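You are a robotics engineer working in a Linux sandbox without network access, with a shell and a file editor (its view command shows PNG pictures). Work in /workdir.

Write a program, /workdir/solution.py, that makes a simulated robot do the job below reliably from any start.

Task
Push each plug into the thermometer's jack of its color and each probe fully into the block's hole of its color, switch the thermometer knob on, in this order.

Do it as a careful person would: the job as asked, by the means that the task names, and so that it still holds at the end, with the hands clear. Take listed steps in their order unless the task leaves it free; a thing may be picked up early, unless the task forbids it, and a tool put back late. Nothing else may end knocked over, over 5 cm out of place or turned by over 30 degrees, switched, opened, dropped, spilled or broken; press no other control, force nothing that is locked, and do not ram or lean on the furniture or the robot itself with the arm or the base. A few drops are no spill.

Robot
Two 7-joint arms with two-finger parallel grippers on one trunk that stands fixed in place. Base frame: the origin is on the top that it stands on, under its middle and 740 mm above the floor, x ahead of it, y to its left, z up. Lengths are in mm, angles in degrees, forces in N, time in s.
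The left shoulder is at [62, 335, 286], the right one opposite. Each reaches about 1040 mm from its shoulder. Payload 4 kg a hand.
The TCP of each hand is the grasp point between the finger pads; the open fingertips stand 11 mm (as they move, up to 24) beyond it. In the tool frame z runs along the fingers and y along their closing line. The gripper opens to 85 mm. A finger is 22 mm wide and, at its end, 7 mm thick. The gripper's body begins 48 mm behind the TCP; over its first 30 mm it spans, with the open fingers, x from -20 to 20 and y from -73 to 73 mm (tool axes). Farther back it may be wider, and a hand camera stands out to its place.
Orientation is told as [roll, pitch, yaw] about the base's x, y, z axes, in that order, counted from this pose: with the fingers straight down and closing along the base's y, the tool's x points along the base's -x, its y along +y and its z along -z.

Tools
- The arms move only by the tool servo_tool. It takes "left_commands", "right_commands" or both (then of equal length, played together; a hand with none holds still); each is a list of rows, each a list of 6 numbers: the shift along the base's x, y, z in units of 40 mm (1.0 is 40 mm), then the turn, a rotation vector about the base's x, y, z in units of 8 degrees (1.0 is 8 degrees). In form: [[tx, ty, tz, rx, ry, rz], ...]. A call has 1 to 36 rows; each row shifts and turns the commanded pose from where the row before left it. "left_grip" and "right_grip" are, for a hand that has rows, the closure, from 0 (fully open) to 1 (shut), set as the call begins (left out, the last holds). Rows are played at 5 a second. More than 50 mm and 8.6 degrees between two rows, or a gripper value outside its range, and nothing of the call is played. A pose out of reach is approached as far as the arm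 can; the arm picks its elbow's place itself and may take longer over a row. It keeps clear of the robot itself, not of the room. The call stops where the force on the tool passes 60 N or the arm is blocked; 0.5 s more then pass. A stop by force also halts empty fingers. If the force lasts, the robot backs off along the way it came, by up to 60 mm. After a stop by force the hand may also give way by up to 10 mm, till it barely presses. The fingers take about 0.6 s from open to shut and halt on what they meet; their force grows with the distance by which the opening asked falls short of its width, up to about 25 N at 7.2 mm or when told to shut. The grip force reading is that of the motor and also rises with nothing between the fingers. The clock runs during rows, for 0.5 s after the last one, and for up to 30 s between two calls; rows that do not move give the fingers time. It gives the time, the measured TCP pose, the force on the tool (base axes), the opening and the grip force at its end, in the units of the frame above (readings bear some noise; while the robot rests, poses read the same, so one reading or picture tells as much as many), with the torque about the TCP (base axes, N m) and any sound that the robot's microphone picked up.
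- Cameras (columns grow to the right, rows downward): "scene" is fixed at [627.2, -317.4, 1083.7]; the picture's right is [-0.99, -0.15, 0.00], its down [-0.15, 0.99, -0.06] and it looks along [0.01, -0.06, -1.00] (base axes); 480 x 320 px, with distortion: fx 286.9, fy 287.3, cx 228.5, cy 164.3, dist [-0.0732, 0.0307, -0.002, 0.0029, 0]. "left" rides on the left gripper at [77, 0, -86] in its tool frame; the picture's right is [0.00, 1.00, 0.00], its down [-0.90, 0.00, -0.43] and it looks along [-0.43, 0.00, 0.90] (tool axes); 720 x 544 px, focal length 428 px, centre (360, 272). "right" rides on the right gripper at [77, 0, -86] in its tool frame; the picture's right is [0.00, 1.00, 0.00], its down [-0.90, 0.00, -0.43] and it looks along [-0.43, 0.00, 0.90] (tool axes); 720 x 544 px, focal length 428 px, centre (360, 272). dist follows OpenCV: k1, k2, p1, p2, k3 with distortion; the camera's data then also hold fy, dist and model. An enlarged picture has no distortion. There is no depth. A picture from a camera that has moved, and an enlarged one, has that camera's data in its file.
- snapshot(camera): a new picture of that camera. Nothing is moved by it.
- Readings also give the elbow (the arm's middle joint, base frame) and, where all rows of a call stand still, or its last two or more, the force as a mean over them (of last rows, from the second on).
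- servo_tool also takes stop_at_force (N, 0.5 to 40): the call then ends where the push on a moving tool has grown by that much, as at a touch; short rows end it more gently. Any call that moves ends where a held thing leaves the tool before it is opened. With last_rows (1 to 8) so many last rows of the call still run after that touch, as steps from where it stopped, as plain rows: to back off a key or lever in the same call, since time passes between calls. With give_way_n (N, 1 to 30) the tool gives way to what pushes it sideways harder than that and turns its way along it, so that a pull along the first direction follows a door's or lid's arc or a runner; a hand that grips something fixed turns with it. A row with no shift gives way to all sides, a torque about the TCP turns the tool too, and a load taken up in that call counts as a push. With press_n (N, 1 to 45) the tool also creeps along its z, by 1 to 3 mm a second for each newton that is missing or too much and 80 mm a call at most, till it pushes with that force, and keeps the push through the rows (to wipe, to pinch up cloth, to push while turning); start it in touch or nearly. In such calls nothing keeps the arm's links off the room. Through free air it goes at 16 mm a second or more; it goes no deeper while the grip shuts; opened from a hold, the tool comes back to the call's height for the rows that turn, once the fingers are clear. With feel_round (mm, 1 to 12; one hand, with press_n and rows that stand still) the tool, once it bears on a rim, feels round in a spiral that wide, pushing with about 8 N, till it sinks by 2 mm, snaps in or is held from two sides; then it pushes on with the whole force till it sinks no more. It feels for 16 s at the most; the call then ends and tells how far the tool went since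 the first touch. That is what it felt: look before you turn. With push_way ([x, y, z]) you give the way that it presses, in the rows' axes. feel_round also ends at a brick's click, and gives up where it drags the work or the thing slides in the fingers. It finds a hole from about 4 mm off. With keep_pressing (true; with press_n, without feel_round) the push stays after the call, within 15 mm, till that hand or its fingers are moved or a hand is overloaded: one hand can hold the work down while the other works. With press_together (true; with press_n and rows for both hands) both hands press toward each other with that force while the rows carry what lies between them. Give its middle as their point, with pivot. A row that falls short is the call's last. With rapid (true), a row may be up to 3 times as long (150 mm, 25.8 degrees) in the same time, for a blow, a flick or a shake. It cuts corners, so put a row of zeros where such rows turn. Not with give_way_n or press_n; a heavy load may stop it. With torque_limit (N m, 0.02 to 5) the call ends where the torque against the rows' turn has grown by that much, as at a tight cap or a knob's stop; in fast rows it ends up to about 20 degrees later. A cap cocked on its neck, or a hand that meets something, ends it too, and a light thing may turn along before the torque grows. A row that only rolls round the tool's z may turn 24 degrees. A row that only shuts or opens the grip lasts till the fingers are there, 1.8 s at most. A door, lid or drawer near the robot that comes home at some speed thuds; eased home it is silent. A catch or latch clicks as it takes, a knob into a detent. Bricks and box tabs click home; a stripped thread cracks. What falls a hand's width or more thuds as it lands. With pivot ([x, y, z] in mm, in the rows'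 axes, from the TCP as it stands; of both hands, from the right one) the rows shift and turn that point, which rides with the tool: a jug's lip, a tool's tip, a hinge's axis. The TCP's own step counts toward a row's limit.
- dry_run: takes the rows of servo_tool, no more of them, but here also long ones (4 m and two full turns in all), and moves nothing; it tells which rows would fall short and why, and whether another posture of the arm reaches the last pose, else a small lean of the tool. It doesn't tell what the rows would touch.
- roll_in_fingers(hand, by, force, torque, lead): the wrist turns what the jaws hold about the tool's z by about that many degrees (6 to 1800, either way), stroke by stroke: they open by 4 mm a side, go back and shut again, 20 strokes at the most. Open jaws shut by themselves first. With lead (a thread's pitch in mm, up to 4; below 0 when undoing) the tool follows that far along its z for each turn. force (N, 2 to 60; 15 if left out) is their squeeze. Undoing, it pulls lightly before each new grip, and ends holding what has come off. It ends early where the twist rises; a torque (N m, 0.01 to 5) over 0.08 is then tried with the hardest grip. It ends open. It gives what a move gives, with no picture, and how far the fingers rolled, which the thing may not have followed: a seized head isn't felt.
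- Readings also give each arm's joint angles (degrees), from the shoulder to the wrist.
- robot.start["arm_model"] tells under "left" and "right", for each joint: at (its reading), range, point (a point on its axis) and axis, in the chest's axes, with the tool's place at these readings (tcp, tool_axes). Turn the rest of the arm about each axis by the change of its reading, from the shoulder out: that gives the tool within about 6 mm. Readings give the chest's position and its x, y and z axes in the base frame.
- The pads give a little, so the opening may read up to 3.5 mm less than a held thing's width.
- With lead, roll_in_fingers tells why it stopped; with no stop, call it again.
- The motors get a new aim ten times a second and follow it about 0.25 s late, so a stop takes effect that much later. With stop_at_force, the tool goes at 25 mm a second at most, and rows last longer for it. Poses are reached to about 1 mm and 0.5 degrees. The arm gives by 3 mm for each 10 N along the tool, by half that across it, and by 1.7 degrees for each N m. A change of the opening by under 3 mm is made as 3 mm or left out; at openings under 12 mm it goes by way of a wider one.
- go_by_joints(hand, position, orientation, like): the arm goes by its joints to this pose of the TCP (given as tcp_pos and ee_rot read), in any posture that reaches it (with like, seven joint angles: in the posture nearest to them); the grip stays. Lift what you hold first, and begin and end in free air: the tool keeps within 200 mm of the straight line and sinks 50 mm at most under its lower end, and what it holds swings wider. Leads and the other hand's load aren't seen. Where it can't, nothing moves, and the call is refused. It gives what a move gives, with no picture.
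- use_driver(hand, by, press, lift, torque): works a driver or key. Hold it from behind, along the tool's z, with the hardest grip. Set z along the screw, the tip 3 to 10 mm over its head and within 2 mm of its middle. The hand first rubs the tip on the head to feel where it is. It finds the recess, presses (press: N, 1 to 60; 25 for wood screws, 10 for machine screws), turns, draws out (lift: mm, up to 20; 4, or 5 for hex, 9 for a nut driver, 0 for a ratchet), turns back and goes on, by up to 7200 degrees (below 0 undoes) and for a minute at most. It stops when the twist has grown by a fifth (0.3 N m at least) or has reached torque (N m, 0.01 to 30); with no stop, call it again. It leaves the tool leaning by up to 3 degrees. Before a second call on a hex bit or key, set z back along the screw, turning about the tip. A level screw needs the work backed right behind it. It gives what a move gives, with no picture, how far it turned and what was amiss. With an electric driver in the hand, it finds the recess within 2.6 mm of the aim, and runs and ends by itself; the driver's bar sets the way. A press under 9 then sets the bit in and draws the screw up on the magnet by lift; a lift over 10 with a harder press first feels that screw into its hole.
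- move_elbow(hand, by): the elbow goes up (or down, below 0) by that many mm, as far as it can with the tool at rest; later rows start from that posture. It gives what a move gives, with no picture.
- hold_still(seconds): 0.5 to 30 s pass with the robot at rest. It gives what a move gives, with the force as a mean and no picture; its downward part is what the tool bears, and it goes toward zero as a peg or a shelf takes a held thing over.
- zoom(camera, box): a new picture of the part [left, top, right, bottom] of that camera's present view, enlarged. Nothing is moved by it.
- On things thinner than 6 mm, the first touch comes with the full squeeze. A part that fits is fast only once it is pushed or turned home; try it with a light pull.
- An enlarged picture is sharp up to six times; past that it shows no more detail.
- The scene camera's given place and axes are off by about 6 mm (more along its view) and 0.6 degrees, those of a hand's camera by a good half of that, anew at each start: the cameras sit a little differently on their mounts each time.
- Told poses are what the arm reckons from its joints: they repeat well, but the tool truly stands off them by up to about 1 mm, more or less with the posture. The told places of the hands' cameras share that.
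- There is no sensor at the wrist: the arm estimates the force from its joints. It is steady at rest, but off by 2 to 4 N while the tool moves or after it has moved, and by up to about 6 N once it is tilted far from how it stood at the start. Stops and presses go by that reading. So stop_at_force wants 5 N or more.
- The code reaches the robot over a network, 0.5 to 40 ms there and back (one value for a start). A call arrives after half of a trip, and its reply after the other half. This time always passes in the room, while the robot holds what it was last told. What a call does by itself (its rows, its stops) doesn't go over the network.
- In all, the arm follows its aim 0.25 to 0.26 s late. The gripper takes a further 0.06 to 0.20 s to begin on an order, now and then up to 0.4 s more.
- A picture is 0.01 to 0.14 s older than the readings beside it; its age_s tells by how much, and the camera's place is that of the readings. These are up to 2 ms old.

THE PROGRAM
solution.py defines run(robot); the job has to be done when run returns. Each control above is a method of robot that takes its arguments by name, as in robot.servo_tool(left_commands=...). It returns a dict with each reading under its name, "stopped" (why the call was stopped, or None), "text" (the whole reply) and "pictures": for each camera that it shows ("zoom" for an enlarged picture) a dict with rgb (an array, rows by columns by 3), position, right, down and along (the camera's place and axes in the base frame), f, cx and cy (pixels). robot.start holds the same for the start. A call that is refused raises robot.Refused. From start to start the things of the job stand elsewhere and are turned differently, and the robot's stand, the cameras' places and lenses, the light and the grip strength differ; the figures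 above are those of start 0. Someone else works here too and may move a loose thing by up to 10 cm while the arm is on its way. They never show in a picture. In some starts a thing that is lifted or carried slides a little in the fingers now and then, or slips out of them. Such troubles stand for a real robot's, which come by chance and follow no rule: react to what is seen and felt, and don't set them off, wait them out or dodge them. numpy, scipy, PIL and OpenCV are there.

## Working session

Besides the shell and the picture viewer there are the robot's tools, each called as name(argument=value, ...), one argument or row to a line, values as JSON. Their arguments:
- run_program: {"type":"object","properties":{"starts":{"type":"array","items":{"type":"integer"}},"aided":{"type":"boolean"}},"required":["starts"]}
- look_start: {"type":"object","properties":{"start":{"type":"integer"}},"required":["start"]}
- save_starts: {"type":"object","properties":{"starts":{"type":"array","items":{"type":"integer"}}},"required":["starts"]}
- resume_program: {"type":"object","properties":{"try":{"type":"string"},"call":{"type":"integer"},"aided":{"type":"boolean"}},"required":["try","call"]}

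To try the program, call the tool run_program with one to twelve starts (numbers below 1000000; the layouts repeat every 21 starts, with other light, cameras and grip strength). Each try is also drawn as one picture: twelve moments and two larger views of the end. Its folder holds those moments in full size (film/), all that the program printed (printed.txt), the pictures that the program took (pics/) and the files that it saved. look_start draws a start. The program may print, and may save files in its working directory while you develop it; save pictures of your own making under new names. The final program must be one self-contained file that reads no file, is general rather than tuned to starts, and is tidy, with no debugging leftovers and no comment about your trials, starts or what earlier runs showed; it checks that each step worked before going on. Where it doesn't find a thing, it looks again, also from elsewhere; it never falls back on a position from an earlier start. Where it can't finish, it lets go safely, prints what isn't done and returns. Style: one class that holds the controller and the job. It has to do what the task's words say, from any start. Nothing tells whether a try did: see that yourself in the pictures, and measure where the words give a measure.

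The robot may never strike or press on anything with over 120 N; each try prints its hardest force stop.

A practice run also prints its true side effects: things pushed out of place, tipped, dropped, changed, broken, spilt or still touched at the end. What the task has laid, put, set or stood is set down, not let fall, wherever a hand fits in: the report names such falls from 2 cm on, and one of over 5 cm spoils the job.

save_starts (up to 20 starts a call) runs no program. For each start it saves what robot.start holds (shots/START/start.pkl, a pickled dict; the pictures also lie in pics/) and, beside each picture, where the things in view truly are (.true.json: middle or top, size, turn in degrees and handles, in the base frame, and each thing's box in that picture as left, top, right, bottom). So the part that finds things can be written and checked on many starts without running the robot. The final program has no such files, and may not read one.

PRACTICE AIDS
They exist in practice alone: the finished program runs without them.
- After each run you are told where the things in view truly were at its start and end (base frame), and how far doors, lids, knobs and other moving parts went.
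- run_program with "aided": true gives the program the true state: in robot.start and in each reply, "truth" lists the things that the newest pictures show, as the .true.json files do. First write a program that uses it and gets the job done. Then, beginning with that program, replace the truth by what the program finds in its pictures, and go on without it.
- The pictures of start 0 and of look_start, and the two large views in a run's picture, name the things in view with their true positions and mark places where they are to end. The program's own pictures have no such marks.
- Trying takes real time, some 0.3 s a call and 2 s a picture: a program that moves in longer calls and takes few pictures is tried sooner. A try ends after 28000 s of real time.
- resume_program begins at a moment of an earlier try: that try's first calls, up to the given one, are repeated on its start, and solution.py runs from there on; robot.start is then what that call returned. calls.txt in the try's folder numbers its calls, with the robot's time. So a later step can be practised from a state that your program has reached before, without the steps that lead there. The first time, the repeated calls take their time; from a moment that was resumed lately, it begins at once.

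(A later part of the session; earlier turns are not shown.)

```bash
cd /workdir; wc src/*.py; sed -n 1,420p src/e_job.py
```

```text
    22    130   1286 src/a2_init.py
    56    504   3105 src/a_head.py
    58    255   2413 src/b_geom.py
   468   3511  29615 src/c_see.py
   368   2479  21113 src/d_move.py
   994   6432  54995 src/e_job.py
    21     40    973 src/x_drop.py
    15     23    505 src/x_film.py
     4      5    121 src/x_knob.py
    19     98   1169 src/x_lift.py
     9     22    546 src/x_one.py
     5      6    128 src/x_order.py
    12     21    477 src/x_plugs.py
    69    316   4704 src/z_dev.py
  2120  13842 121150 total
    # ------------------------------------------------------------------ gripping

    def grip(self, part, lean, twist, slide, roll=0):
        """A grip from above, with the pads' lowest corner just clear of what the part lies on.

        The hand leans toward the cord, is twisted about the vertical and rolled about the part.
        It grips at `slide` from the middle of the body, which may be out on the pin or the cord.
        """
        size = self.PARTS[part.kind]
        side = self.unit(UP - part.axis * part.axis[2])
        along = self.turn(side, twist) @ part.axis
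        axes = self.leaning(along, self.turn(along, roll) @ side, lean)
        width, play = (2.4, 19) if slide > size.half else (4.0, 11) if slide < -size.half else (2 * size.radius, 11)
        square = 180 * round(twist / 180)
        skew = np.radians(abs(twist - square))
        opening = width / np.cos(skew) + 20 * np.tan(skew) + (7 if roll else play)
        cos, sin = np.cos(np.radians(lean)), np.sin(np.radians(lean))
        x = np.clip(lean / 6, -6, 6) if abs(lean) < 50 else np.sign(lean) * 7.5
        depth = size.radius - 0.7 - (opening / 2 + 6) * np.tan(np.radians(abs(roll)))
        spot, point = part.centre + slide * part.axis, np.array([x, 0, 24 + (11 * abs(sin) - x * sin - depth) / cos])
        return Record(lean=lean, twist=twist, square=square, slide=slide, roll=roll, point=point, width=width,
                      opening=opening, spot=spot, pose=(spot - axes @ point, axes))

    def in_tool(self, part, pose):
        return Record(colour=part.colour, kind=part.kind, centre=(part.centre - pose[0]) @ pose[1],
                      axis=part.axis @ pose[1])

    def in_room(self, part, pose):
        return Record(colour=part.colour, kind=part.kind, centre=pose[0] + pose[1] @ part.centre,
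                      axis=pose[1] @ part.axis)

    def grip_risk(self, part, grip, views, spare=3):
        """What the fingers would meet besides the part: other parts, and cords in the views."""
        fingers, body = self.hand_balls(grip.opening)
        above = grip.pose[0] + 55 * UP, grip.pose[1]
        if self.posture(grip.pose, 2 * spare) is None or self.posture(above, 2 * spare) is None:
            return None
        grip.room = min(self.clearance(grip.pose, body) - 1,
                        self.clearance((grip.pose[0] + spare * UP, grip.pose[1]), fingers, False) + 2)
        if grip.room < spare:
            return None
        closing = grip.pose[1][:, 1]
        ground = (grip.spot - 3 * UP + np.linspace(-1, 1, 25)[:, None, None] * closing * (grip.opening / 2 + 8)
                  + np.linspace(-9, 9, 9)[None, :, None] * np.cross(closing, UP))
        risk = self.strain(grip.pose) + sum(max(0, 100 - 8 * np.linalg.norm(grip.spot - miss))
                                            for miss in self.missed[part.colour, part.kind])
        others = [other for name, other in self.loose.items() if name != (part.colour, part.kind)]
        between = ground[np.abs((ground - grip.spot) @ closing) < grip.opening / 2] + 3 * UP
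        grip.alone = (all(self.rod_distance(between, other, 0).min() > 2 for other in others)
                      and not (hasattr(part, "merged") and (grip.spot - part.centre) @ part.axis > -30))
        risk += 100 * (not grip.alone) + sum(10 * max(0, 4 - self.rod_distance(ground.reshape(-1, 3), other).min())
                                             for other in others)
        for view in views:
            beside = self.outside(view.origin, self.unit(ground - view.origin).reshape(-1, 3), part) > 2
            risk += 250 / len(views) * sum(np.mean(self.sample(view, mask, ground).ravel() * (beside | (name != part.colour)))
                                           for name, mask in view.masks.items())
            caught = self.area(view, self.COLOURS.keys() - {part.colour}, grip.spot,
                               closing * (grip.opening / 2 + 2), 12 * np.cross(closing, UP))
            risk += 4 / len(views) * np.clip(caught - 18, 0, 60)
        return risk

    def swings_free(self, part, grip):
        """Whether a part keeps off the racks as the closing fingers of a twisted grip turn it."""
        size = self.PARTS[part.kind]
        line = part.centre + np.outer(np.linspace(-size.half - size.pin, size.half + 14, 12), part.axis)
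        balls = np.c_[line - grip.spot, np.full(12, 5.0)]
        gaps = [self.clearance((grip.spot, self.turn(UP, share * (grip.twist - grip.square))), balls, False)
                for share in (0, 0.5, 1)]
        return min(gaps) > min(gaps[0], 0) - 4

    def choose_grip(self, part, view, final, limit=np.inf):
        """The best grip for seating a part (`final`) or for merely moving it; None if none costs
        less than the limit."""
        if final:
            slides = (6, 3) if part.kind == "plug" else (7, 0, 12, -7)
            options = [(abs(lean - 33) * 0.8 + abs(twist) * 0.7 + abs(slide - slides[0]) * 0.6, lean, twist, slide)
                       for lean, twist, slide in product((33, 28, 38, 23), (0, -10, 10, -20, 20), slides)]
        else:
            slides = (0, 6, -6) if part.kind == "plug" else (0, -9, 9, -35, -48, -62)
            options = [(abs(lean) * 0.15 + abs(twist) * 0.6 + abs(slide) * 0.4 + abs(roll) * 2 + flip / 20,
                        lean, twist + flip, slide, roll)
                       for lean, twist, slide, flip, roll in product(
                           (0, -20, 20, -35, 35, -45, -55, -62, 50), (0, -15, 15, -28, 28, -40, 40, -50, 50),
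                           slides, (0, 180), (0, -12, 12))
                       if not roll or abs(twist) < 20 and slide > -10]
            across, on_cord = self.unit(np.cross(part.axis, UP)), []
            for slide in self.PARTS[part.kind].half + np.array([24, 32, 40]):
                spot = part.centre + slide * part.axis - 4 * UP
                if (self.area(view, [part.colour], spot, 7 * across, 8 * part.axis) > 25
                        and self.area(view, self.COLOURS.keys() - {part.colour}, spot, 12 * across, 12 * part.axis) < 15):
                    on_cord.append(slide)
            options += [(35 + abs(lean) * 0.15 + slide / 2, lean, flip, slide)
                        for lean, flip, slide in product((0, -20, 20, -35, 35), (0, 180), on_cord)]
        best = None
        for cost, *option in sorted(options):
            if cost >= limit:
                break
            grip = self.grip(part, *option)
            risk = self.grip_risk(part, grip, [view])
            if risk is not None and cost + risk < limit and self.swings_free(part, grip):
                best, grip.cost, limit = grip, cost + risk, cost + risk
        return best

    def examine(self, name, guess, view):
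        """Fits a part that is raised or partly hidden, with two more looks. None if it is not there."""
        views = [view] + [self.look_at(guess.centre, 250, 22, swing) for swing in (-50, 50)]
        guesses = [Record(colour=guess.colour, kind=kind, centre=guess.centre, axis=sign * guess.axis)
                   for kind, sign in product(self.PARTS, (1, -1)) if (guess.colour, kind) not in self.seated]
        found = min((self.fit_anyhow(views, guess) for guess in guesses), key=lambda fit: fit.misfit)
        return found if found.kind == name[1] and found.missing < 0.3 else None

    def inspect(self, name):
        """A loose part and a close view of it, or None twice. It is sought if it has gone."""
        for _ in range(2):
            if name not in self.loose:
                self.sweep([name])
            if name in self.loose:
                view = self.look_at(self.loose[name].centre, 250, 8)
                self.update_racks(view)
                if name in self.note_parts(view, self.COLOURS):
                    return self.loose[name], view
                del self.loose[name]
        self.sweep([name], 3)
        doubtful = [(guess, view) for view in self.overview for guess in self.find_parts(view, name[0], 1.5)]
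        for guess, view in sorted(doubtful, key=lambda pair: (pair[0].kind != name[1], pair[0].misfit))[:3]:
            part = self.examine(name, guess, view)
            if part:
                self.loose[name] = part
                return part, self.look_at(part.centre, 250, 8)
        return None, None

    def go_over(self, grip):
        """Brings the hand over a grip, with the fingers apart enough to see between them if there is room."""
        above = grip.pose[0] + 55 * UP, grip.pose[1]
        self.open_to(max(grip.opening, 45 * (self.clearance(above, np.vstack(self.hand_balls(45))) > 4)))
        self.travel(above, self.safe_height())

    def hover(self, part, view, grip):
        """Goes over a part and checks its place from there. Returns the part as it then appears."""
        self.go_over(grip)
        found = self.fit_anyhow([view, self.look()], part)
        if found.missing > 0.45:
            raise self.Setback("it no longer lies where it was seen")
        return found

    def pick(self, part, grip):
        """Grips a part from just above it and lifts it."""
        self.open_to(grip.opening)
        self.settle((grip.pose[0] + 16 * UP, grip.pose[1]), grip.point)
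        if self.lower(19, 12.5):
            self.shift(0.7 * UP)
        self.play([], rest=4, right_grip=1.0)
        if not grip.width - 2 < self.opening < grip.width + 1.2:
            self.missed[part.colour, part.kind].append(grip.spot)
            self.open_to(grip.opening)
            self.shift(-55 * self.axes[:, 2])
            raise self.Setback("the fingers did not close on it alone")
        straight = self.grip(part, grip.lean, grip.square, grip.slide, grip.roll)
        self.held = self.in_tool(part, (straight.pose[0] + self.tcp - grip.pose[0], straight.pose[1]))
        self.held.centre[1], self.held_width = 0.0, grip.width
        self.sources[part.colour, part.kind], self.upward = part, self.axes[2]
        self.loose.pop((part.colour, part.kind), None)
        self.shift(45 * UP, 12)
        self.check_hold()

    def snagged(self, view):
        """Whether another lead's cord lies on the body of the part that has just been lifted.

        A gleam on the body can pass for another colour, but a cord also shows round it.
        """
        size, part = self.PARTS[self.held.kind], self.in_room(self.held, view.tool)
        on, near, around = (self.area(view, self.COLOURS.keys() - {part.colour}, part.centre,
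                                      (size.radius + wider) * self.axes[:, 1], (size.half + longer) * part.axis)
                            for wider, longer in ((-0.5, -3), (1, 15), (38, 45)))
        return on > 40 and around > near + 50

    def unhook(self, view):
        """Draws a probe that has just been lifted back lengthwise if a cord lies over its needle."""
        part = self.in_room(self.held, view.tool)
        if part.kind == "probe" and self.area(view, self.COLOURS.keys() - {part.colour}, part.centre - 55 * part.axis,
                                              1.5 * self.axes[:, 1], 35 * part.axis) > 12:
            for veer in (0, 25, -25, 50, -50):
                pose = self.tcp + 75 * self.turn(UP, veer) @ part.axis + 20 * UP, self.axes
                if self.posture(pose, 2) is not None and self.route(pose, 0):
                    return self.travel(pose)

    def make_room(self, part, view):
        """Slides a rack a little away from a part that lies too close to it to be gripped.
        False if that would not help."""
        fingers, body = self.hand_balls(0)
        for kind, rack in self.racks.items():
            frame, middle = self.turn(UP, rack.yaw), self.on_rack(rack, 0, (rack.back - rack.front) / 2)
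            local, half = ((part.centre - middle) @ frame)[:2], np.array([self.RACK_HALF, (rack.back + rack.front) / 2])
            side = np.argmax(np.abs(local) - half)
            way, beside = -np.sign(local[side]) * frame[:, side], frame[:, 1 - side]
            self.racks[kind] = Record(**{**vars(rack), "centre": rack.centre + self.NUDGE * way})
            helps = (self.nudges[kind] < 2 and 0 < abs(local[side]) - half[side] < 30
                     and self.choose_grip(part, view, False, 100))
            self.racks[kind] = rack
            places = np.arange(12 - half[1 - side], half[1 - side] - 11, 10) if helps else []
            for place, lean, yaw in product(sorted(places, key=lambda place: abs(place - local[1 - side])),
                                            (90, 75, 60), (0, 180, 90, -90)):
                axes = self.leaning(UP, self.heading(self.bearing(-way) + yaw), lean)
                wall = middle * (1, 1, 0) - half[side] * way + place * beside
                tcp = wall - (16 if yaw % 180 == 0 else 12) * way + 22 * UP - 24 * axes[:, 2]
                if (all(self.posture((tcp + offset, axes), 6) is not None for offset in (0, 70 * UP))
                        and self.rod_distance(tcp + fingers[:, :3] @ axes.T, part).min() > 7
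                        and self.clearance((tcp + 5 * way, axes), body) > 0):
                    self.nudges[kind] += 1
                    self.open_to(0)
                    self.travel((tcp + 70 * UP, axes), self.safe_height())
                    self.lower(70, 10)
                    self.shift((self.NUDGE + 5) * way, 3, stop_at_force=20)
                    self.shift(-10 * way)
                    self.shift(70 * UP)
                    self.open_wide()
                    return True
        return False

    def take(self, name, for_seating):
        """Finds a part and picks it up. Returns whether the grip serves for seating it,
        or None where it cannot be seen or gripped."""
        part, view = self.inspect(name)
        if part is None:
            return None
        for chance in range(3):
            final = for_seating and self.choose_grip(part, view, True)
            grip = self.choose_grip(part, view, False, final.cost - 50 if final else np.inf) or final
            if not grip and not chance:
                part = self.examine(name, part, view) or part
                continue
            if (not grip or grip.cost > 150) and self.make_room(part, view):
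                return self.take(name, for_seating)
            if not grip or name[1] == "plug" and not grip.alone:
                return None
            seen, part, final = part, self.hover(part, view, grip), grip is final
            grip = self.grip(part, grip.lean, grip.twist, grip.slide, grip.roll)
            if np.linalg.norm(part.centre - seen.centre) < 6 and self.grip_risk(part, grip, [], 0) is not None:
                self.pick(part, grip)
                if grip.slide > self.PARTS[part.kind].half:
                    return final
                view = self.look()
                if self.regrips[name] > 2 or not self.snagged(view):
                    self.unhook(view)
                    return final
                self.regrips[name] += 1
                self.missed[name] += [part.centre + slide * part.axis for slide in (-9, 0, 9, grip.slide)]
                self.let_go(part)
                return self.take(name, for_seating)
        raise self.Setback("it lies otherwise than it seemed")

    def laying(self, part):
        """The grip in which the hand lays what it holds as `part`, leaning as it did to take it."""
        side = self.unit(np.cross(self.held.axis, self.upward))
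        axes = (np.stack([part.axis, np.cross(part.axis, UP), UP], 1)
                @ np.stack([self.held.axis, side, np.cross(side, self.held.axis)]))
        return Record(pose=(part.centre - axes @ self.held.centre, axes), opening=self.held_width + 14,
                      spot=part.centre + (20 * UP - self.held.centre) @ self.held.axis * part.axis)

    def lying(self, point, axis):
        """The held part as it would lie on the table at a point."""
        return Record(colour=self.held.colour, kind=self.held.kind, axis=axis,
                      centre=point * (1, 1, 0) + self.PARTS[self.held.kind].radius * UP)

    def spots_in_front(self, source):
        """Places before the thermometer for an end of a loose lead, each with its cost. Far ones
        would drag its other end along."""
        cord = source.centre + 60 * source.axis
        other = next((part for (colour, _), part in self.loose.items() if colour == source.colour), source)
        trail = self.bearing(cord - self.table_point(0, 60))
        for along, inward, yaw in product(range(-200, 181, 20), range(50, 111, 10), range(-15, 196, 15)):
            part = self.lying(self.table_point(along, inward), self.heading(self.table.yaw + yaw))
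            yield (0.5 * abs(self.wrap(self.table.yaw + yaw - trail)) + 0.12 * np.linalg.norm(part.centre - cord)
                   + max(0, 50 - np.linalg.norm(part.centre - source.centre))
                   + 0.5 * max(0, np.linalg.norm(part.centre - other.centre) - 350)), part

    def spots_beside(self, source):
        """Places at and near the one that a part was taken from, each with its cost."""
        for along, inward in product(range(-60, 61, 10), range(-60, 41, 20)):
            point = source.centre + along * self.table.along + inward * self.table.inward
            yield np.hypot(along, inward) / 2, self.lying(point, self.unit(source.axis * (1, 1, 0)))

    def spots_around(self, others):
        """Places for a plugged lead's probe from which its cord runs straight to its plug, clear of
        the other leads and rather toward the thermometer's nearer end; each with its cost."""
        meter = self.racks["plug"]
        jack = self.socket(meter, self.held.colour)
        side = 1 if meter.order.index(self.held.colour) > 2 else -1
        for direction, distance, skew in product(range(-195, 16, 5), range(250, 129, -20), (0, -25, 25, -50, 50)):
            way = self.heading(meter.yaw + direction)
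            part = self.lying(jack * (1, 1, 0) + distance * way, self.turn(UP, skew) @ -way)
            if self.span[0] < (part.centre - self.table.front) @ self.table.along < self.span[1]:
                cord = part.centre - np.outer(np.arange(0, distance - 50, 8), way)
                yield (0.2 * abs(220 - distance) + 0.5 * abs(skew) + 60 * max(0, 0.3 - side * way @ self.table.along)
                       + 150 * max(0, 0.35 + way @ self.table.inward)
                       + 10 * sum(max(0, 18 - self.rod_distance(cord, other, 130).min()) for other in others)), part

    def raise_cord(self, axes):
        """Holds a probe high over its plug, so that its cord comes off whatever it lies on."""
        jack = self.socket(self.racks["plug"], self.held.colour) + 40 * UP
        toward = self.unit((self.shoulder - jack) * (1, 1, 0))
        for slant, turned in product(np.radians((12, 25, 40)), (axes, self.axes)):
            end = jack + self.SLACK_REACH * (np.cos(slant) * UP + np.sin(slant) * toward)
            pose = end - turned @ (self.held.centre + 30 * self.held.axis), turned
            if self.posture(pose, 10) is not None and self.route(pose, self.CARRY_HEIGHT["probe"]):
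                return self.travel(pose, self.CARRY_HEIGHT["probe"])

    def lay_down(self, choices=None):
        """Lays the held part on a free spot of the table, where it can be gripped for seating."""
        colour, kind = self.held.colour, self.held.kind
        size, height, source = self.PARTS[kind], self.CARRY_HEIGHT[kind], self.sources[colour, kind]
        plugged, others, spots = (colour, "plug") in self.seated, list(self.loose.values()), [(400, 0, source)]
        self.missed[colour, kind].clear()
        if plugged and len(self.seated) < len(self.COLOURS):
            # Where its plug was taken from, the next plug will be laid.
            others.append(self.sources[colour, "plug"])
        for cost, part in choices or (self.spots_around(others) if plugged else self.spots_in_front(source)):
            line = part.centre + np.outer(np.linspace(-size.half - size.pin, size.half + 35, 12), part.axis)
            inward = (line - self.table.front) @ self.table.inward
            edge = min(inward.min() + size.pin / 3, inward[int(size.pin / 14):].min())
            if edge > 25 and not any(self.within(rack, line, 22).any() for rack in self.racks.values()):
                crowd = sum(max(0, 35 - self.rod_distance(line, other).min()) for other in others)
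                spots.append((cost + 2 * crowd + 1.5 * max(0, 55 - edge), len(spots), part))
        best = None
        for cost, _, part in sorted(spots):
            if best and cost >= best[0]:
                break
            laying = self.laying(part)
            risks = [self.grip_risk(part, laying, self.overview)]
            if risks[0] is None:
                continue
            for angle in (-20, 0, 20):
                turned = Record(**{**vars(part), "axis": self.turn(UP, angle) @ part.axis})
                grip = self.grip(turned, 28, 0, 6)
                risk = self.grip_risk(turned, grip, self.overview)
                risks.append(500 if risk is None else risk + 6 * max(0, 12 - grip.room))
            cost, above = cost + np.mean(risks), (laying.pose[0] + 30 * UP, laying.pose[1])
            if (best is None or cost < best[0]) and self.route(above, height):
                best = cost, part, above
        if best is None:
            raise self.Setback("there is no free spot to lay it down")
        _, part, above = best
        if plugged:
            self.raise_cord(above[1])
        self.travel(above, height)
        self.let_go(part)

    def let_go(self, part):
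        """Lowers the held part on to the table, to lie as `part`, and draws the hand away."""
        height = self.in_room(self.held, (self.tcp, self.axes)).centre[2] - part.centre[2]
        self.lower(height + 6, height - 8)
        self.loose[part.colour, part.kind], self.held = part, None
        self.open_to(self.held_width + 14)
        self.shift(-30 * self.axes[:, 2] + 45 * UP)

    def haul_in(self, colour):
        """Pulls a plugged lead's probe, which hangs over the table's edge, back on to the table."""
        jack = self.socket(self.racks["plug"], colour) + 40 * UP
        middle = (jack - self.racks["plug"].centre) @ self.table.along
        views = [self.look_at(self.table_point(middle, 20), 330, 20, swing) for swing in (-50, 50)]
        edge = np.array([[self.table_point(middle + along, 12) + height * UP for along in range(-220, 221)]
                         for height in range(2, 22)])
        shown = np.min([self.sample(view, view.masks[colour] * view.open, edge) for view in views], 0)
        if shown.max() < 0.6:
            raise self.Setback("there is no way to grip it")
        spot = edge.reshape(-1, 3)[shown.argmax()] * (1, 1, 0) + self.PARTS["probe"].radius * UP
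        part = Record(colour=colour, kind="probe", centre=spot - 60 * self.table.inward, axis=self.table.inward)
        grip = self.grip(part, 0, 0, 60)
        self.go_over(grip)
        self.pick(part, grip)
        self.held.centre = grip.point
        # The hand swings up round the plug till the whole probe is over the edge, and comes down sideways.
        span, hinge = 0.92 * (spot - jack), self.unit(np.cross(spot - jack, UP))
        length, side = np.linalg.norm(span), np.copysign(1, middle) * self.table.along - 0.15 * self.table.inward
        self.carry(jack + self.turn(hinge, 2 * np.degrees(np.arcsin(min((self.LEAD - length) / (2 * length), 0.88)))) @ span)
        for slope in np.radians((40, 5)):
            self.carry(jack + length * (np.cos(slope) * side + np.sin(slope) * UP))
        self.held = None
        self.open_to(45)
        self.shift(60 * UP)

    def tow(self, name):
        """Brings an end of a lead that is hidden, hemmed in or out of reach forward, by its cord or its other end."""
        if name[1] == "probe":
            self.haul_in(name[0])
            self.loose.pop(name, None)
        else:
            self.lift_clear(name[0])

    # ------------------------------------------------------------------ seating

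    def tip(self, part):
        size = self.PARTS[part.kind]
        return part.centre - (size.half + size.pin) * part.axis

    def tip_height(self, hole):
        return (self.tcp + self.axes @ self.tip(self.held))[2] - hole[2]

    def upright(self, point, back, held=None):
        """The pose that stands the held part upright, tip at a point, with the hand toward `back`."""
        held = held or self.held
        side = self.unit(np.cross((0, 1, 0), held.axis))
        axes = np.stack([UP, back, np.cross(UP, back)], 1) @ np.stack([held.axis, side, np.cross(held.axis, side)])
        return point - axes @ self.tip(held), axes

    def approach_side(self, hole, slant, held=None):
        """The level direction, as near to `slant` from the front as may be, from which the hand
        comes to a socket."""
        held, options = held or self.held, []
        size = self.PARTS[held.kind]
        balls = np.vstack(self.hand_balls(2 * size.radius + 12))
        for swing in range(-40, 61, 5):
            back = self.heading(self.racks[held.kind].yaw - 90 + swing)
            poses = [self.upright(hole + offset, back, held) for offset in (-size.pin * UP, 30 * UP, 60 * UP + 60 * back)]
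            gap = self.clearance((poses[0][0] + 2 * UP, poses[0][1]), balls)
            if gap > -3 and all(self.posture(pose, 10) is not None for pose in poses):
                options.append((abs(swing - slant) + 12 * max(0, 3 - gap), swing, back))
        if not options:
            raise self.Setback("the hand cannot come to its socket")
        return min(options)[2]
```

```bash
cd /workdir; sed -n 420,994p src/e_job.py | head -c 29900
```

```text
        return min(options)[2]

    def touch_top(self, hole, back, sides):
        """Feels for the rack's top beside a hole, and corrects the held part's place by it.

        What a picture leaves open is the distance, so the part is shifted along the line of sight.
        """
        heights = []
        for side in sides:
            self.move(self.upright(hole + 11 * UP + 6.5 * side * np.cross(UP, back), back), about=self.tip(self.held))
            if not self.lower(26, 5, self.FEELING_STEP[self.held.kind]):
                self.shift(26 * UP)
                raise self.Setback("its tip does not meet the socket")
            heights.append(self.tip_height(hole) + 0.15 * self.load())
            self.shift(5 * UP)
            self.check_hold()
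        sight = self.unit(self.tip(self.held) - self.CAMERA)
        self.held.centre = self.held.centre - sight * min(heights) / (self.axes @ sight)[2]

    def brush(self, hole, back, radius):
        """Pushes cords away from a hole with the held part's tip, in a spiral just over the top."""
        tcp, axes = self.upright(hole + 0.8 * UP, back)
        self.settle((tcp, axes), self.tip(self.held))
        turns = np.linspace(0, 3, 46)
        spiral = np.minimum(turns / 2, 1)[:, None] * radius * self.heading(self.bearing(back) + 360 * turns)
        self.play([(tcp + offset, axes) for offset in spiral])
        self.shift(15 * UP)

    def approach(self, slant):
        """Brings the held part upright before its socket, and measures the rack from there."""
        colour, kind = self.held.colour, self.held.kind
        for farther in (0, 50):
            hole = self.socket(self.racks[kind], colour)
            back = self.approach_side(hole, slant)
            poses = [self.upright(hole + (55 + farther / 2) * UP + distance * back, back)
                     for distance in range((90 if kind == "plug" else 145) + farther, 40, -15)]
            self.travel(next((pose for pose in poses if self.posture(pose, 10) is not None), poses[-1]),
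                        self.CARRY_HEIGHT[kind])
            view = self.look()
            if kind in self.update_racks(view):
                break
        return view

    def aim(self, brushing):
        """Brings the held part's tip over its socket. Returns the socket, the hand's side and a view.

        A cord falls away from the hand. A probe's would fall across its own hole, unless the hand
        comes at a slant that turns its arch outward. Other cords are brushed off if `brushing`,
        a radius, says so or one shows there.
        """
        name = colour, kind = self.held.colour, self.held.kind
        slant = -35 if kind == "plug" and colour in self.from_right else 0
        first = self.approach(slant)
        if kind == "probe":
            slant = -40 * self.arch_side(first)
            first = self.approach(slant)
        hole, brushed, self.slants[name] = self.socket(self.racks[kind], colour), 0, slant
        for chance in range(5, -1, -1):
            back = self.approach_side(hole, slant)
            offset = 7 * np.cross(UP, back) + 5 * back if kind == "probe" else -4 * back
            self.travel(self.upright(hole + 24 * UP + offset, back), self.tcp[2])
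            second = self.look()
            seen = self.find_hole(second, colour, hole, 7 if kind == "plug" else 3)
            hole = hole if seen is None else seen
            before, part = self.tip(self.held), self.fit_held(first, second, hole)
            if self.opening < 0.925 * self.held_width and not self.regrips[name]:
                self.regrips[name] += 1
                raise self.Setback("it has slid to the very tips of the fingers")
            if part.misfit > 250:
                raise self.Setback("it does not sit well in the fingers")
            self.held = self.in_tool(part, second.tool)
            if chance and np.linalg.norm(np.cross(self.tip(self.held) - before, self.held.axis)) > 5:
                continue
            if not brushing and brushed < 2 and self.cords_near(second, colour, hole, 0, 8.5):
                brushing = 12 if kind == "plug" else 14 + 8 * brushed
            self.touch_top(hole, back, (1, -1) if brushing else (-1,))
            if not (brushing and chance):
                break
            self.brush(hole, back, brushing)
            brushing, brushed = 0, brushed + 1
        return hole, back, second

    def sight_point(self, hole, back, view):
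        """Checks a held probe's point against its hole, close up, and corrects its tilt in the pads."""
        self.settle(self.upright(hole + 3.5 * UP - 5.8 * np.cross(UP, back), back), self.tip(self.held))
        view = self.look_closely(view, self.tip(self.held))
        part = self.in_room(self.held, view.tool)
        step, seen = self.find_point(view, part), self.find_hole(view, part.colour, hole, 2.4)
        if step is not None:
            part.axis = self.unit(part.centre - self.tip(part) - step - (0 if seen is None else hole - seen))
            self.held = self.in_tool(part, view.tool)

    def enter(self, hole, back, view):
        """Lowers the held part's tip into the hole. True if it went in."""
        kind = self.held.kind
        inside = -3.5 if kind == "plug" else -6.5
        for _ in range(3):
            if kind == "probe":
                self.sight_point(hole, back, view)
            self.settle(self.upright(hole + 4 * UP, back), self.tip(self.held))
            height = self.tip_height(hole)
            if not self.lower(height + 9, height - 3, self.FEELING_STEP[kind]) or self.tip_height(hole) < inside:
                return True
            if kind == "plug":
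                rim = self.tcp[2]
                self.press(9, rest=3, feel_round=4)
                self.check_hold()
                return self.tip_height(hole) < inside and rim - self.tcp[2] > 2.5
            self.shift((3.5 - self.tip_height(hole)) * UP)
        return False

    def press_home(self, hole, force=16):
        """Presses the held part down, yielding to side forces, and rocks it while it sticks."""
        pin, share = self.PARTS[self.held.kind].pin, 1.0 if self.held.kind == "plug" else 0.5
        if self.tip_height(hole) > 12 - pin:
            self.shift(-(self.tip_height(hole) + pin - 6) * UP, 4, stop_at_force=12)
        ahead = self.unit(self.axes[:, 2] * (1, 1, 0))
        tilts = [share * (pitch * np.cross(UP, ahead) + roll * ahead) for pitch, roll in self.ROCKING]
        rocked = np.zeros(3)
        for _ in range(16):
            spin = Rotation.from_rotvec(tilts[0] - rocked, degrees=True).as_matrix()
            give = np.clip((self.force - self.unloaded) * (0.4, 0.4, 0), -1.5, 1.5)
            pose, rocked, height = (hole + spin @ (self.tcp - hole) + give, spin @ self.axes), tilts[0], self.tcp[2]
            self.press(force, self.between((self.tcp, self.axes), pose, np.zeros(3), 2, 1.5), 5)
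            self.check_hold()
            if self.load() < 0.7 * force or self.snapped and height - self.tcp[2] > 2:
                continue
            if self.snapped or len(tilts) == 1 or self.tip_height(hole) < -pin - 4:
                break
            tilts.pop(0)
        self.ease_off()

    def let_stand(self):
        """Lets go of the part in its socket, and draws the hand back."""
        self.held = None
        self.open_to(27)
        self.shift(10 * UP)
        self.shift(-45 * self.axes[:, 2])

    def draw_out(self):
        """Lifts the held part off its socket. False if it is still in it and needs a fresh grip.

        A socket holds harder than its rack weighs, but a part slides in it while it is twisted
        to and fro. It also creeps in the pads, by up to a third of the way.
        """
        colour, kind = self.held.colour, self.held.kind
        hole, axes = self.socket(self.racks[kind], colour), self.axes
        tip, way = self.tcp + axes @ self.tip(self.held), -1.35 * (self.PARTS[kind].loose + self.tip_height(hole))
        toward_front = np.copysign(1, self.wrap(self.racks[kind].yaw + 90 - self.bearing(axes[:, 2])))
        twists = [self.turn(UP, toward_front * angle) @ axes for angle in (5, 10, 15, 20, 15, 10, 5, 0) * 4]
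        for rise in np.arange(0, min(way, 26), 2.4):
            self.play([(tip + height * UP - turned @ self.tip(self.held), turned)
                       for height, turned in zip(np.linspace(rise, rise + 2.4, 32), twists)])
            self.check_hold()
        while way < 26 and self.tip_height(hole) < 25:
            low = self.tcp[2]
            self.shift((8 if self.tip_height(hole) < 0 else 28 - self.tip_height(hole)) * UP, 4)
            self.check_hold()
            if self.tip_height(hole) < 0 and self.load() < -4.5 or self.tcp[2] < low + 1:
                self.press(4, rest=15)
                return False
        if way < 26:
            self.seated.discard((colour, kind))
        return way < 26

    def seat(self):
        """Stands the held part over its socket, presses it in and lets go of it."""
        name = colour, kind = self.held.colour, self.held.kind
        for chance in range(self.pulls[name], self.pulls[name] + 4):
            hole, back, view = self.aim(((0, 0, 12, 12) if kind == "plug" else (0, 16, 22, 28))[min(chance, 3)])
            self.snapped = False
            if self.enter(hole, back, view):
                self.check_hold()
                self.seated.add(name)
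                self.press_home(hole)
                out = 0 if self.snapped else self.standing_out(self.look(), colour, kind)
                if out is not None and out < min(self.PARTS[kind].pin - 4, 40):
                    return self.let_stand()
            if not self.draw_out():
                self.seated.add(name)
                return self.let_stand()
        raise self.Setback("it does not go into its socket")

    def face(self, name):
        """Sets the hand before a seated part, ready to push on its end.

        Returns the hand's axes, its side, and how far the part is seen to stand out.
        """
        colour, kind = name
        size = self.PARTS[kind]
        for again in (False, True):
            end = self.socket(self.racks[kind], colour) + size.felt * UP
            for lean, swing in product((10, 14, 18, 26), (10, 0, 20, -10, 30)):
                back = self.heading(self.racks[kind].yaw - 90 + swing)
                axes = self.leaning(UP, back, lean)
                if self.posture((end + 5 * UP - axes @ self.CORNER, axes), 10) is not None:
                    break
            self.open_to(2 * size.radius + 13)
            self.travel((end + 40 * back + 22 * UP - axes @ self.CORNER, axes), self.tcp[2])
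            view = self.look()
            measured, out = kind in self.update_racks(view), self.standing_out(view, colour, kind)
            if again or measured and out is not None:
                return axes, back, max(out or 0, 2)
            self.look_down_on(name)

    def push_on_end(self, name, force):
        """Presses on a part's rear end with the fingertips on either side of its cord, which unlike
        a grip leaves it free to line up with its socket. Returns how far it then stands out, or
        None if the fingertips missed it.
        """
        size, (axes, back, seen) = self.PARTS[name[1]], self.face(name)
        end = self.socket(self.racks[name[1]], name[0]) + size.felt * UP
        tcp, out = end + (seen + 6) * UP - 5 * back - axes @ self.CORNER, -np.inf
        self.move((tcp + 35 * back, axes), right_grip=1 - (1.3 * size.radius + 1.4) / 85)
        self.settle((tcp, axes), self.CORNER)
        if self.lower((self.tcp + self.axes @ self.CORNER - end)[2] + 10, 2):
            self.press(force, rest=12)
            out = (self.tcp + self.axes @ self.CORNER - end)[2] + 0.06 * (self.load() - 5)
            self.ease_off()
        missed = out < -2.5 or self.opening > 2 * size.radius - 0.7
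        self.let_stand()
        return None if missed else out

    def comes_home(self, name):
        """Pushes a seated part, harder the second time, and feels for its end. True once it is fully in."""
        self.home.discard(name)
        for force in (None if self.snapped else 20, 30):
            if force:
                self.push_on_end(name, force)
            for _ in range(2):
                out = self.push_on_end(name, 9)
                if out is not None:
                    break
            # The arm's own error shifts all such readings alike.
            if out is not None and out < 1.1 + np.median(self.felt):
                self.felt.append(out)
                self.home.add(name)
                return True
        return False

    def grip_standing(self, name):
        """Grips a seated part from the other side than it was seated, so that its cord will fall
        differently the next time."""
        colour, kind = name
        size, part = self.PARTS[kind], Record(colour=colour, kind=kind, centre=np.zeros(3), axis=self.heading(0.0))
        grip = self.grip(part, 33, 0, 3)
        held = self.in_tool(part, grip.pose)
        for slant in (-self.slants[name], 0, 25, -25):
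            out = self.face(name)[2]
            hole = self.socket(self.racks[kind], colour)
            tcp, axes = self.upright(hole + (out - size.pin) * UP, self.approach_side(hole, slant, held), held)
            self.travel((tcp + 10 * UP - 45 * axes[:, 2], axes), self.tcp[2])
            self.settle((tcp, axes), held.centre)
            self.unloaded, self.held_width, self.upward = self.force, grip.width, grip.pose[1][2]
            self.play([], rest=4, right_grip=1.0)
            if abs(self.opening - grip.width) < 1.6:
                self.held = held
                return
            empty = self.opening < 0.3
            self.let_stand()
            if empty:
                self.seated.remove(name)
                raise self.Setback("it is not in its socket")
        raise self.Setback("it cannot be gripped in its socket")

    def take_out(self, name):
        """Draws a seated part out of its socket."""
        for _ in range(6):
            self.grip_standing(name)
            if self.draw_out():
                return
            self.let_stand()
        raise self.Setback("it does not come out of its socket")

    # ------------------------------------------------------------------ cords in the way

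    def entangled(self, colour):
        """Whether a lead that lies as it was found may be linked with another loose one."""
        others = [other for other in self.COLOURS if other != colour and (other, "plug") not in self.seated]
        if not others or any(colour in name for name in self.sources):
            return False
        plug = self.inspect((colour, "plug"))[0]
        if plug is None:
            return True
        middle = plug.centre + 110 * plug.axis
        return self.crosses(self.look_at(middle, 330, 8), colour, others, middle)

    def carry(self, point):
        """Takes the held part to a point or near it, with the hand tilted outward as its reach needs."""
        outward = self.unit((point - self.shoulder) * (1, 1, 0))
        hinge, tilt = self.unit(np.cross(self.axes[:, 2], outward)), self.angle_between(self.axes[:, 2], outward)
        for draw, share in product((0, 40, 80, 120), np.linspace(0, 1, 6)):
            axes = self.turn(hinge, share * tilt) @ self.axes
            pose = point - draw * outward - axes @ self.held.centre, axes
            if self.posture(pose, 10) is not None and self.route(pose, 0):
                return self.travel(pose)

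    def lift_clear(self, colour):
        """Lifts a lead till it hangs free of the others, and lays it back on top of them.

        It is lifted by its probe, since the light plug slips through a loop that would hitch
        round the probe. The plug touches down near the table's edge and tips over inward.
        """
        self.sweep([(colour, "probe")], 2)
        if self.take((colour, "probe"), False) is None:
            return
        probe = self.sources[colour, "probe"]
        self.loose.pop((colour, "plug"), None)
        self.missed[colour, "plug"].clear()
        lanes = {}
        for aside in range(-70, 71, 10):
            along = (probe.centre - self.racks["plug"].centre) @ self.table.along + aside
            lane = np.array([self.table_point(along, inward) for inward in range(60, 190, 10)])
            lanes[along] = (abs(aside - 45) / 10 + 99 * any(self.within(rack, lane, 30).any() for rack in self.racks.values())
                            + sum(max(0, 35 - self.rod_distance(lane, other).min()) for other in [probe, *self.loose.values()]))
        along = min(lanes, key=lanes.get)
        self.carry(probe.centre + 80 * probe.axis + (self.HANGING + 150) * UP)
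        for inward, height in ((50, self.HANGING + 50), (200, self.HANGING - 80), (300, 150)):
            self.carry(self.table_point(along, inward) + height * UP)
        self.loose[colour, "plug"] = Record(colour=colour, kind="plug", axis=self.table.inward,
                                            centre=self.table_point(along, 130) + self.PARTS["plug"].radius * UP)
        self.lay_down(self.spots_beside(probe))

    def reach_down(self, pose):
        """Brings the hand straight down to a pose and grips there. False if it meets something."""
        self.open_to(30)
        self.travel((pose[0] + 60 * UP, pose[1]), self.safe_height())
        self.settle((pose[0] + 22 * UP, pose[1]), self.PADS)
        if self.lower(22, 22):
            return False
        self.play([], rest=4, right_grip=1.0)
        return True

    def turn_part(self, name, turn):
        """Turns a seated part about its axis, which swings its cord round, and presses so that it
        does not ride up. The hand stands as upright as its reach allows, and turns back before it
        rises, so that no cord stays hooked on it."""
        rack = self.racks[name[1]]
        spot = self.socket(rack, name[0]) + (self.PARTS[name[1]].height - 10) * UP
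        for lean, middle in product((90, 80, 70, 60), (0, -25, -50)):
            turned = [self.leaning(UP, self.heading(rack.yaw - 90 + middle + angle), lean)
                      for angle in np.linspace(-turn / 2, turn / 2, 16)]
            poses = [(spot - axes @ self.PADS, axes) for axes in turned]
            if all(self.posture((tcp + height * UP, axes), 4) is not None for tcp, axes in poses for height in (0, 60)):
                if self.reach_down(poses[0]):
                    self.press(10, poses, 3)
                    self.ease_off()
                    self.open_to(30)
                    self.play(poses[::-1])
                return self.shift(-70 * self.axes[:, 2])

    def look_down_on(self, name):
        """A view of a socket from above, in which its rack could be measured."""
        colour, kind = name
        self.open_wide()
        for distance, tilt, swing in ((240, 0, 0), (300, 10, -40), (300, 10, 40), (420, 10, 0)):
            view = self.look_at(self.socket(self.racks[kind], colour), distance, tilt, swing)
            if kind in self.update_racks(view):
                return view
        raise self.Setback("its socket is not to be seen")

    def clear_socket(self, name):
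        """Turns aside the seated parts whose cords arch over a socket."""
        colour, kind = name
        order, turns = self.racks[kind].order, Counter()
        for _ in range(3 if any(kind in part for part in self.seated) else 0):
            view, hole = self.look_down_on(name), self.socket(self.racks[kind], colour)
            # Glare can discolour a disc, but a cord also shows beside it.
            across = self.cords_near(view, colour, hole, 0, 12) & self.cords_near(view, colour, hole, 15.5, 21)
            other = next((other for other in sorted(across) if (other, kind) in self.seated and turns[other] < 2), None)
            if other is None:
                return
            turns[other] += 1
            self.turn_part((other, kind), -80 if kind == "plug" or order.index(other) < order.index(colour) else 80)

    # ------------------------------------------------------------------ the leads

    def fetch(self, name):
        """Takes a part in the grip for seating, after laying it in a better place where needed."""
        self.open_wide()
        self.sweep([name])
        if self.entangled(name[0]) or name[1] == "plug" and len(self.missed[name]) > 2:
            self.lift_clear(name[0])
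            self.sweep([name], 2)
        for _ in range(4):
            final = self.take(name, True)
            if final:
                return
            if final is None:
                self.tow(name)
            else:
                self.lay_down()
        raise self.Setback("it does not come to lie well")

    def install(self, name):
        """Seats one part. If it stays proud it is standing on a cord, and is seated afresh."""
        if name not in self.seated:
            with suppress(self.Setback):
                self.clear_socket(name)
            self.fetch(name)
            self.seat()
        else:
            self.look_down_on(name)
        while not self.comes_home(name):
            if self.pulls[name] == 5:
                raise self.Setback("it does not go fully in")
            self.pulls[name] += 1
            self.take_out(name)
            if self.pulls[name] % 2 == 0:
                self.lay_down()
                self.fetch(name)
            self.seat()

    def park(self, name):
        """Lays a plugged lead's probe in front, which takes its cord out from between the racks."""
        self.open_wide()
        self.sweep([name], 2)
        if self.take(name, False) is not None:
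            self.lay_down()

    def recover(self):
        """After a setback, lays down what the hand still holds."""
        if self.held and (self.held.colour, self.held.kind) in self.seated:
            self.ease_off()
            self.let_stand()
        elif self.holding():
            try:
                self.lay_down()
            except self.troubles:
                self.lower(self.tcp[2], 5)
                self.open_to(45)
                self.shift(-30 * self.axes[:, 2] + 45 * UP)
        self.held = None

    def attempt(self, step, *subject):
        """Runs a step, a second time after a setback. True if it worked."""
        for _ in range(2):
            try:
                step(*subject)
                return True
            except self.troubles as trouble:
                print(f"Setback in {step.__name__.replace('_', ' ')}", *np.ravel(subject), "-", trouble)
                self.recover()
        return False

    def install_all(self, kind, colours):
        """Brings the parts of a kind home in turn. One that fails waits till the others are done."""
        names = [(colour, kind) for colour in colours]
        for name in names * 3:
            if name not in self.home:
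                self.attempt(self.install, name)
        if not self.home.issuperset(names):
            raise self.Setback(f"not every {kind} could be seated")

    def check_row(self, kind):
        """Looks along a rack, and pushes once more on each part that does not seem to be home from
        any side. A cord may then lie under the fingertips."""
        doubtful = list(self.COLOURS)
        for swing in (0, -25, 25):
            with suppress(*self.troubles):
                if doubtful:
                    self.open_wide()
                    view = self.look_at(self.racks[kind].centre + 20 * UP, 230, 40, swing)
                    self.update_racks(view)
                    outs = {colour: self.standing_out(view, colour, kind) for colour in doubtful}
                    doubtful = [colour for colour, out in outs.items() if out is None or out > 3]
        for name in product(doubtful, [kind]):
            self.home.discard(name)
            with suppress(*self.troubles):
                self.look_down_on(name)
                out = self.push_on_end(name, 22)
                if out is not None and out < 4:
                    self.home.add(name)
        self.install_all(kind, self.COLOURS)

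    def lead_order(self):
        """The colours, side by side and from the thermometer outward, so that no cord is drawn
        over a plug that still lies on the table."""
        meter = self.racks["plug"]
        self.sweep([(colour, "plug") for colour in meter.order])
        known = [(thing.centre - self.table.front) @ self.table.along for thing in [*self.loose.values(), meter]]
        self.span = min(*known, known[-1] - 200) - 30, max(*known, known[-1] + 200) + 30
        along = {colour: (part.centre - meter.centre) @ self.table.along
                 for kind in ("probe", "plug") for (colour, other), part in self.loose.items() if other == kind}
        self.from_right = {colour for colour in meter.order if along.get(colour, np.inf) > 0}
        return sorted(meter.order, key=lambda colour: (colour in self.from_right, abs(along.get(colour, np.inf))))

    # ------------------------------------------------------------------ the knob

    def find_knob(self):
        """The knob's top, and how far it is turned from ON, by the white mark on its bar."""
        meter = self.racks["plug"]
        view = self.look_at(self.on_rack(meter, *self.KNOB_PLACE), 230, 10)
        self.update_racks(view)
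        meter = self.racks["plug"]
        top = self.on_rack(meter, *self.KNOB_PLACE) + (self.KNOB_TOP - meter.top) * UP
        centres = self.plane_grid(top, 3, 0.5).reshape(-1, 1, 3)
        best = (0.0,)
        for angle in range(-30, 121):
            along, across = self.heading(meter.yaw + angle), self.heading(meter.yaw + angle + 90)
            line = centres + np.outer(np.arange(3, 12.5), along)
            mark, left, right = (self.sample(view, view.shade, line + side * across) for side in (0, 3, -3))
            contrast = np.minimum(mark - np.maximum(left, right), 1.5).mean(1)
            best = max(best, (contrast.max(), angle, *centres[contrast.argmax(), 0]))
        if best[0] < 0.3:
            raise self.Setback("the knob's mark is not to be seen")
        return top, best[1]

    def switch_on(self):
        """Turns the knob by its bar till its mark points at ON. The hand leans away from the cords,
        and leaves the way it came."""
        for _ in range(4):
            self.open_wide()
            top, angle = self.find_knob()
            if abs(angle) < 10:
                return
            for lean in (55, 70, 90):
                turned = [self.leaning(UP, self.heading(self.racks["plug"].yaw + 180 + now), lean)
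                          for now in np.linspace(angle, -4, 24)]
                poses = [(top - axes @ self.NIP, axes) for axes in turned]
                if all(self.posture(pose, 10) is not None for pose in poses):
                    break
            if self.reach_down(poses[0]):
                self.play(poses, torque_limit=0.5)
                self.open_to(30)
                self.shift(16 * UP)
                self.move((poses[0][0] + 16 * UP, poses[0][1]), about=self.NIP)
            self.shift(-70 * self.axes[:, 2])
        raise self.Setback("the knob does not turn to ON")

    # ------------------------------------------------------------------ the job

    def work(self):
        """Does the job's three steps, each only once the one before it is done."""
        if not self.attempt(self.survey):
            raise self.Setback("the work could not be surveyed")
        order = self.lead_order()
        # Cords come off in the reverse order of their laying, or they end up linked. Those from the
        # left lie lowest between the racks, and have to come out before any other spans that gap;
        # so those from the right are parked in front, the inner ones before the outermost is drawn
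        # across them.
        parked = []
        for group in (order[:-1], order[-1:]):
            self.install_all("plug", group)
            for colour in reversed(group):
                if colour in self.from_right:
                    self.attempt(self.park, (colour, "probe"))
                    parked.append(colour)
        self.check_row("plug")
        self.install_all("probe", [colour for colour in order[::-1] if colour not in parked] + parked[::-1])
        self.check_row("probe")
        # The cords have pulled on the plugs since, so those are checked once more.
        self.check_row("plug")
        self.switched_on = self.attempt(self.switch_on)

    def run(self):
        """Puts the left arm out of the way, works, withdraws and tells what is not done."""
        with suppress(self.robot.Refused):
            self.robot.go_by_joints(hand="left", position=[150, 20, 420], orientation=[0, 0, -30],
                                    like=[70, 0, 0, 100, 0, 80, 120])
        try:
            self.work()
        except self.troubles as trouble:
            print(f"Giving up: {trouble}.")
            self.recover()
        if self.racks:
            self.go_home()
        undone = [f"the {colour} {kind} is not fully in" for kind, colour in product(self.PARTS, self.COLOURS)
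                  if (colour, kind) not in self.home]
        undone += [] if self.switched_on else ["the knob is not on"]
        print(f"Not done: {'; '.join(undone)}." if undone else "All plugs and probes are in, and the knob is on.")


def run(robot):
    ThermometerJob(robot).run()
```

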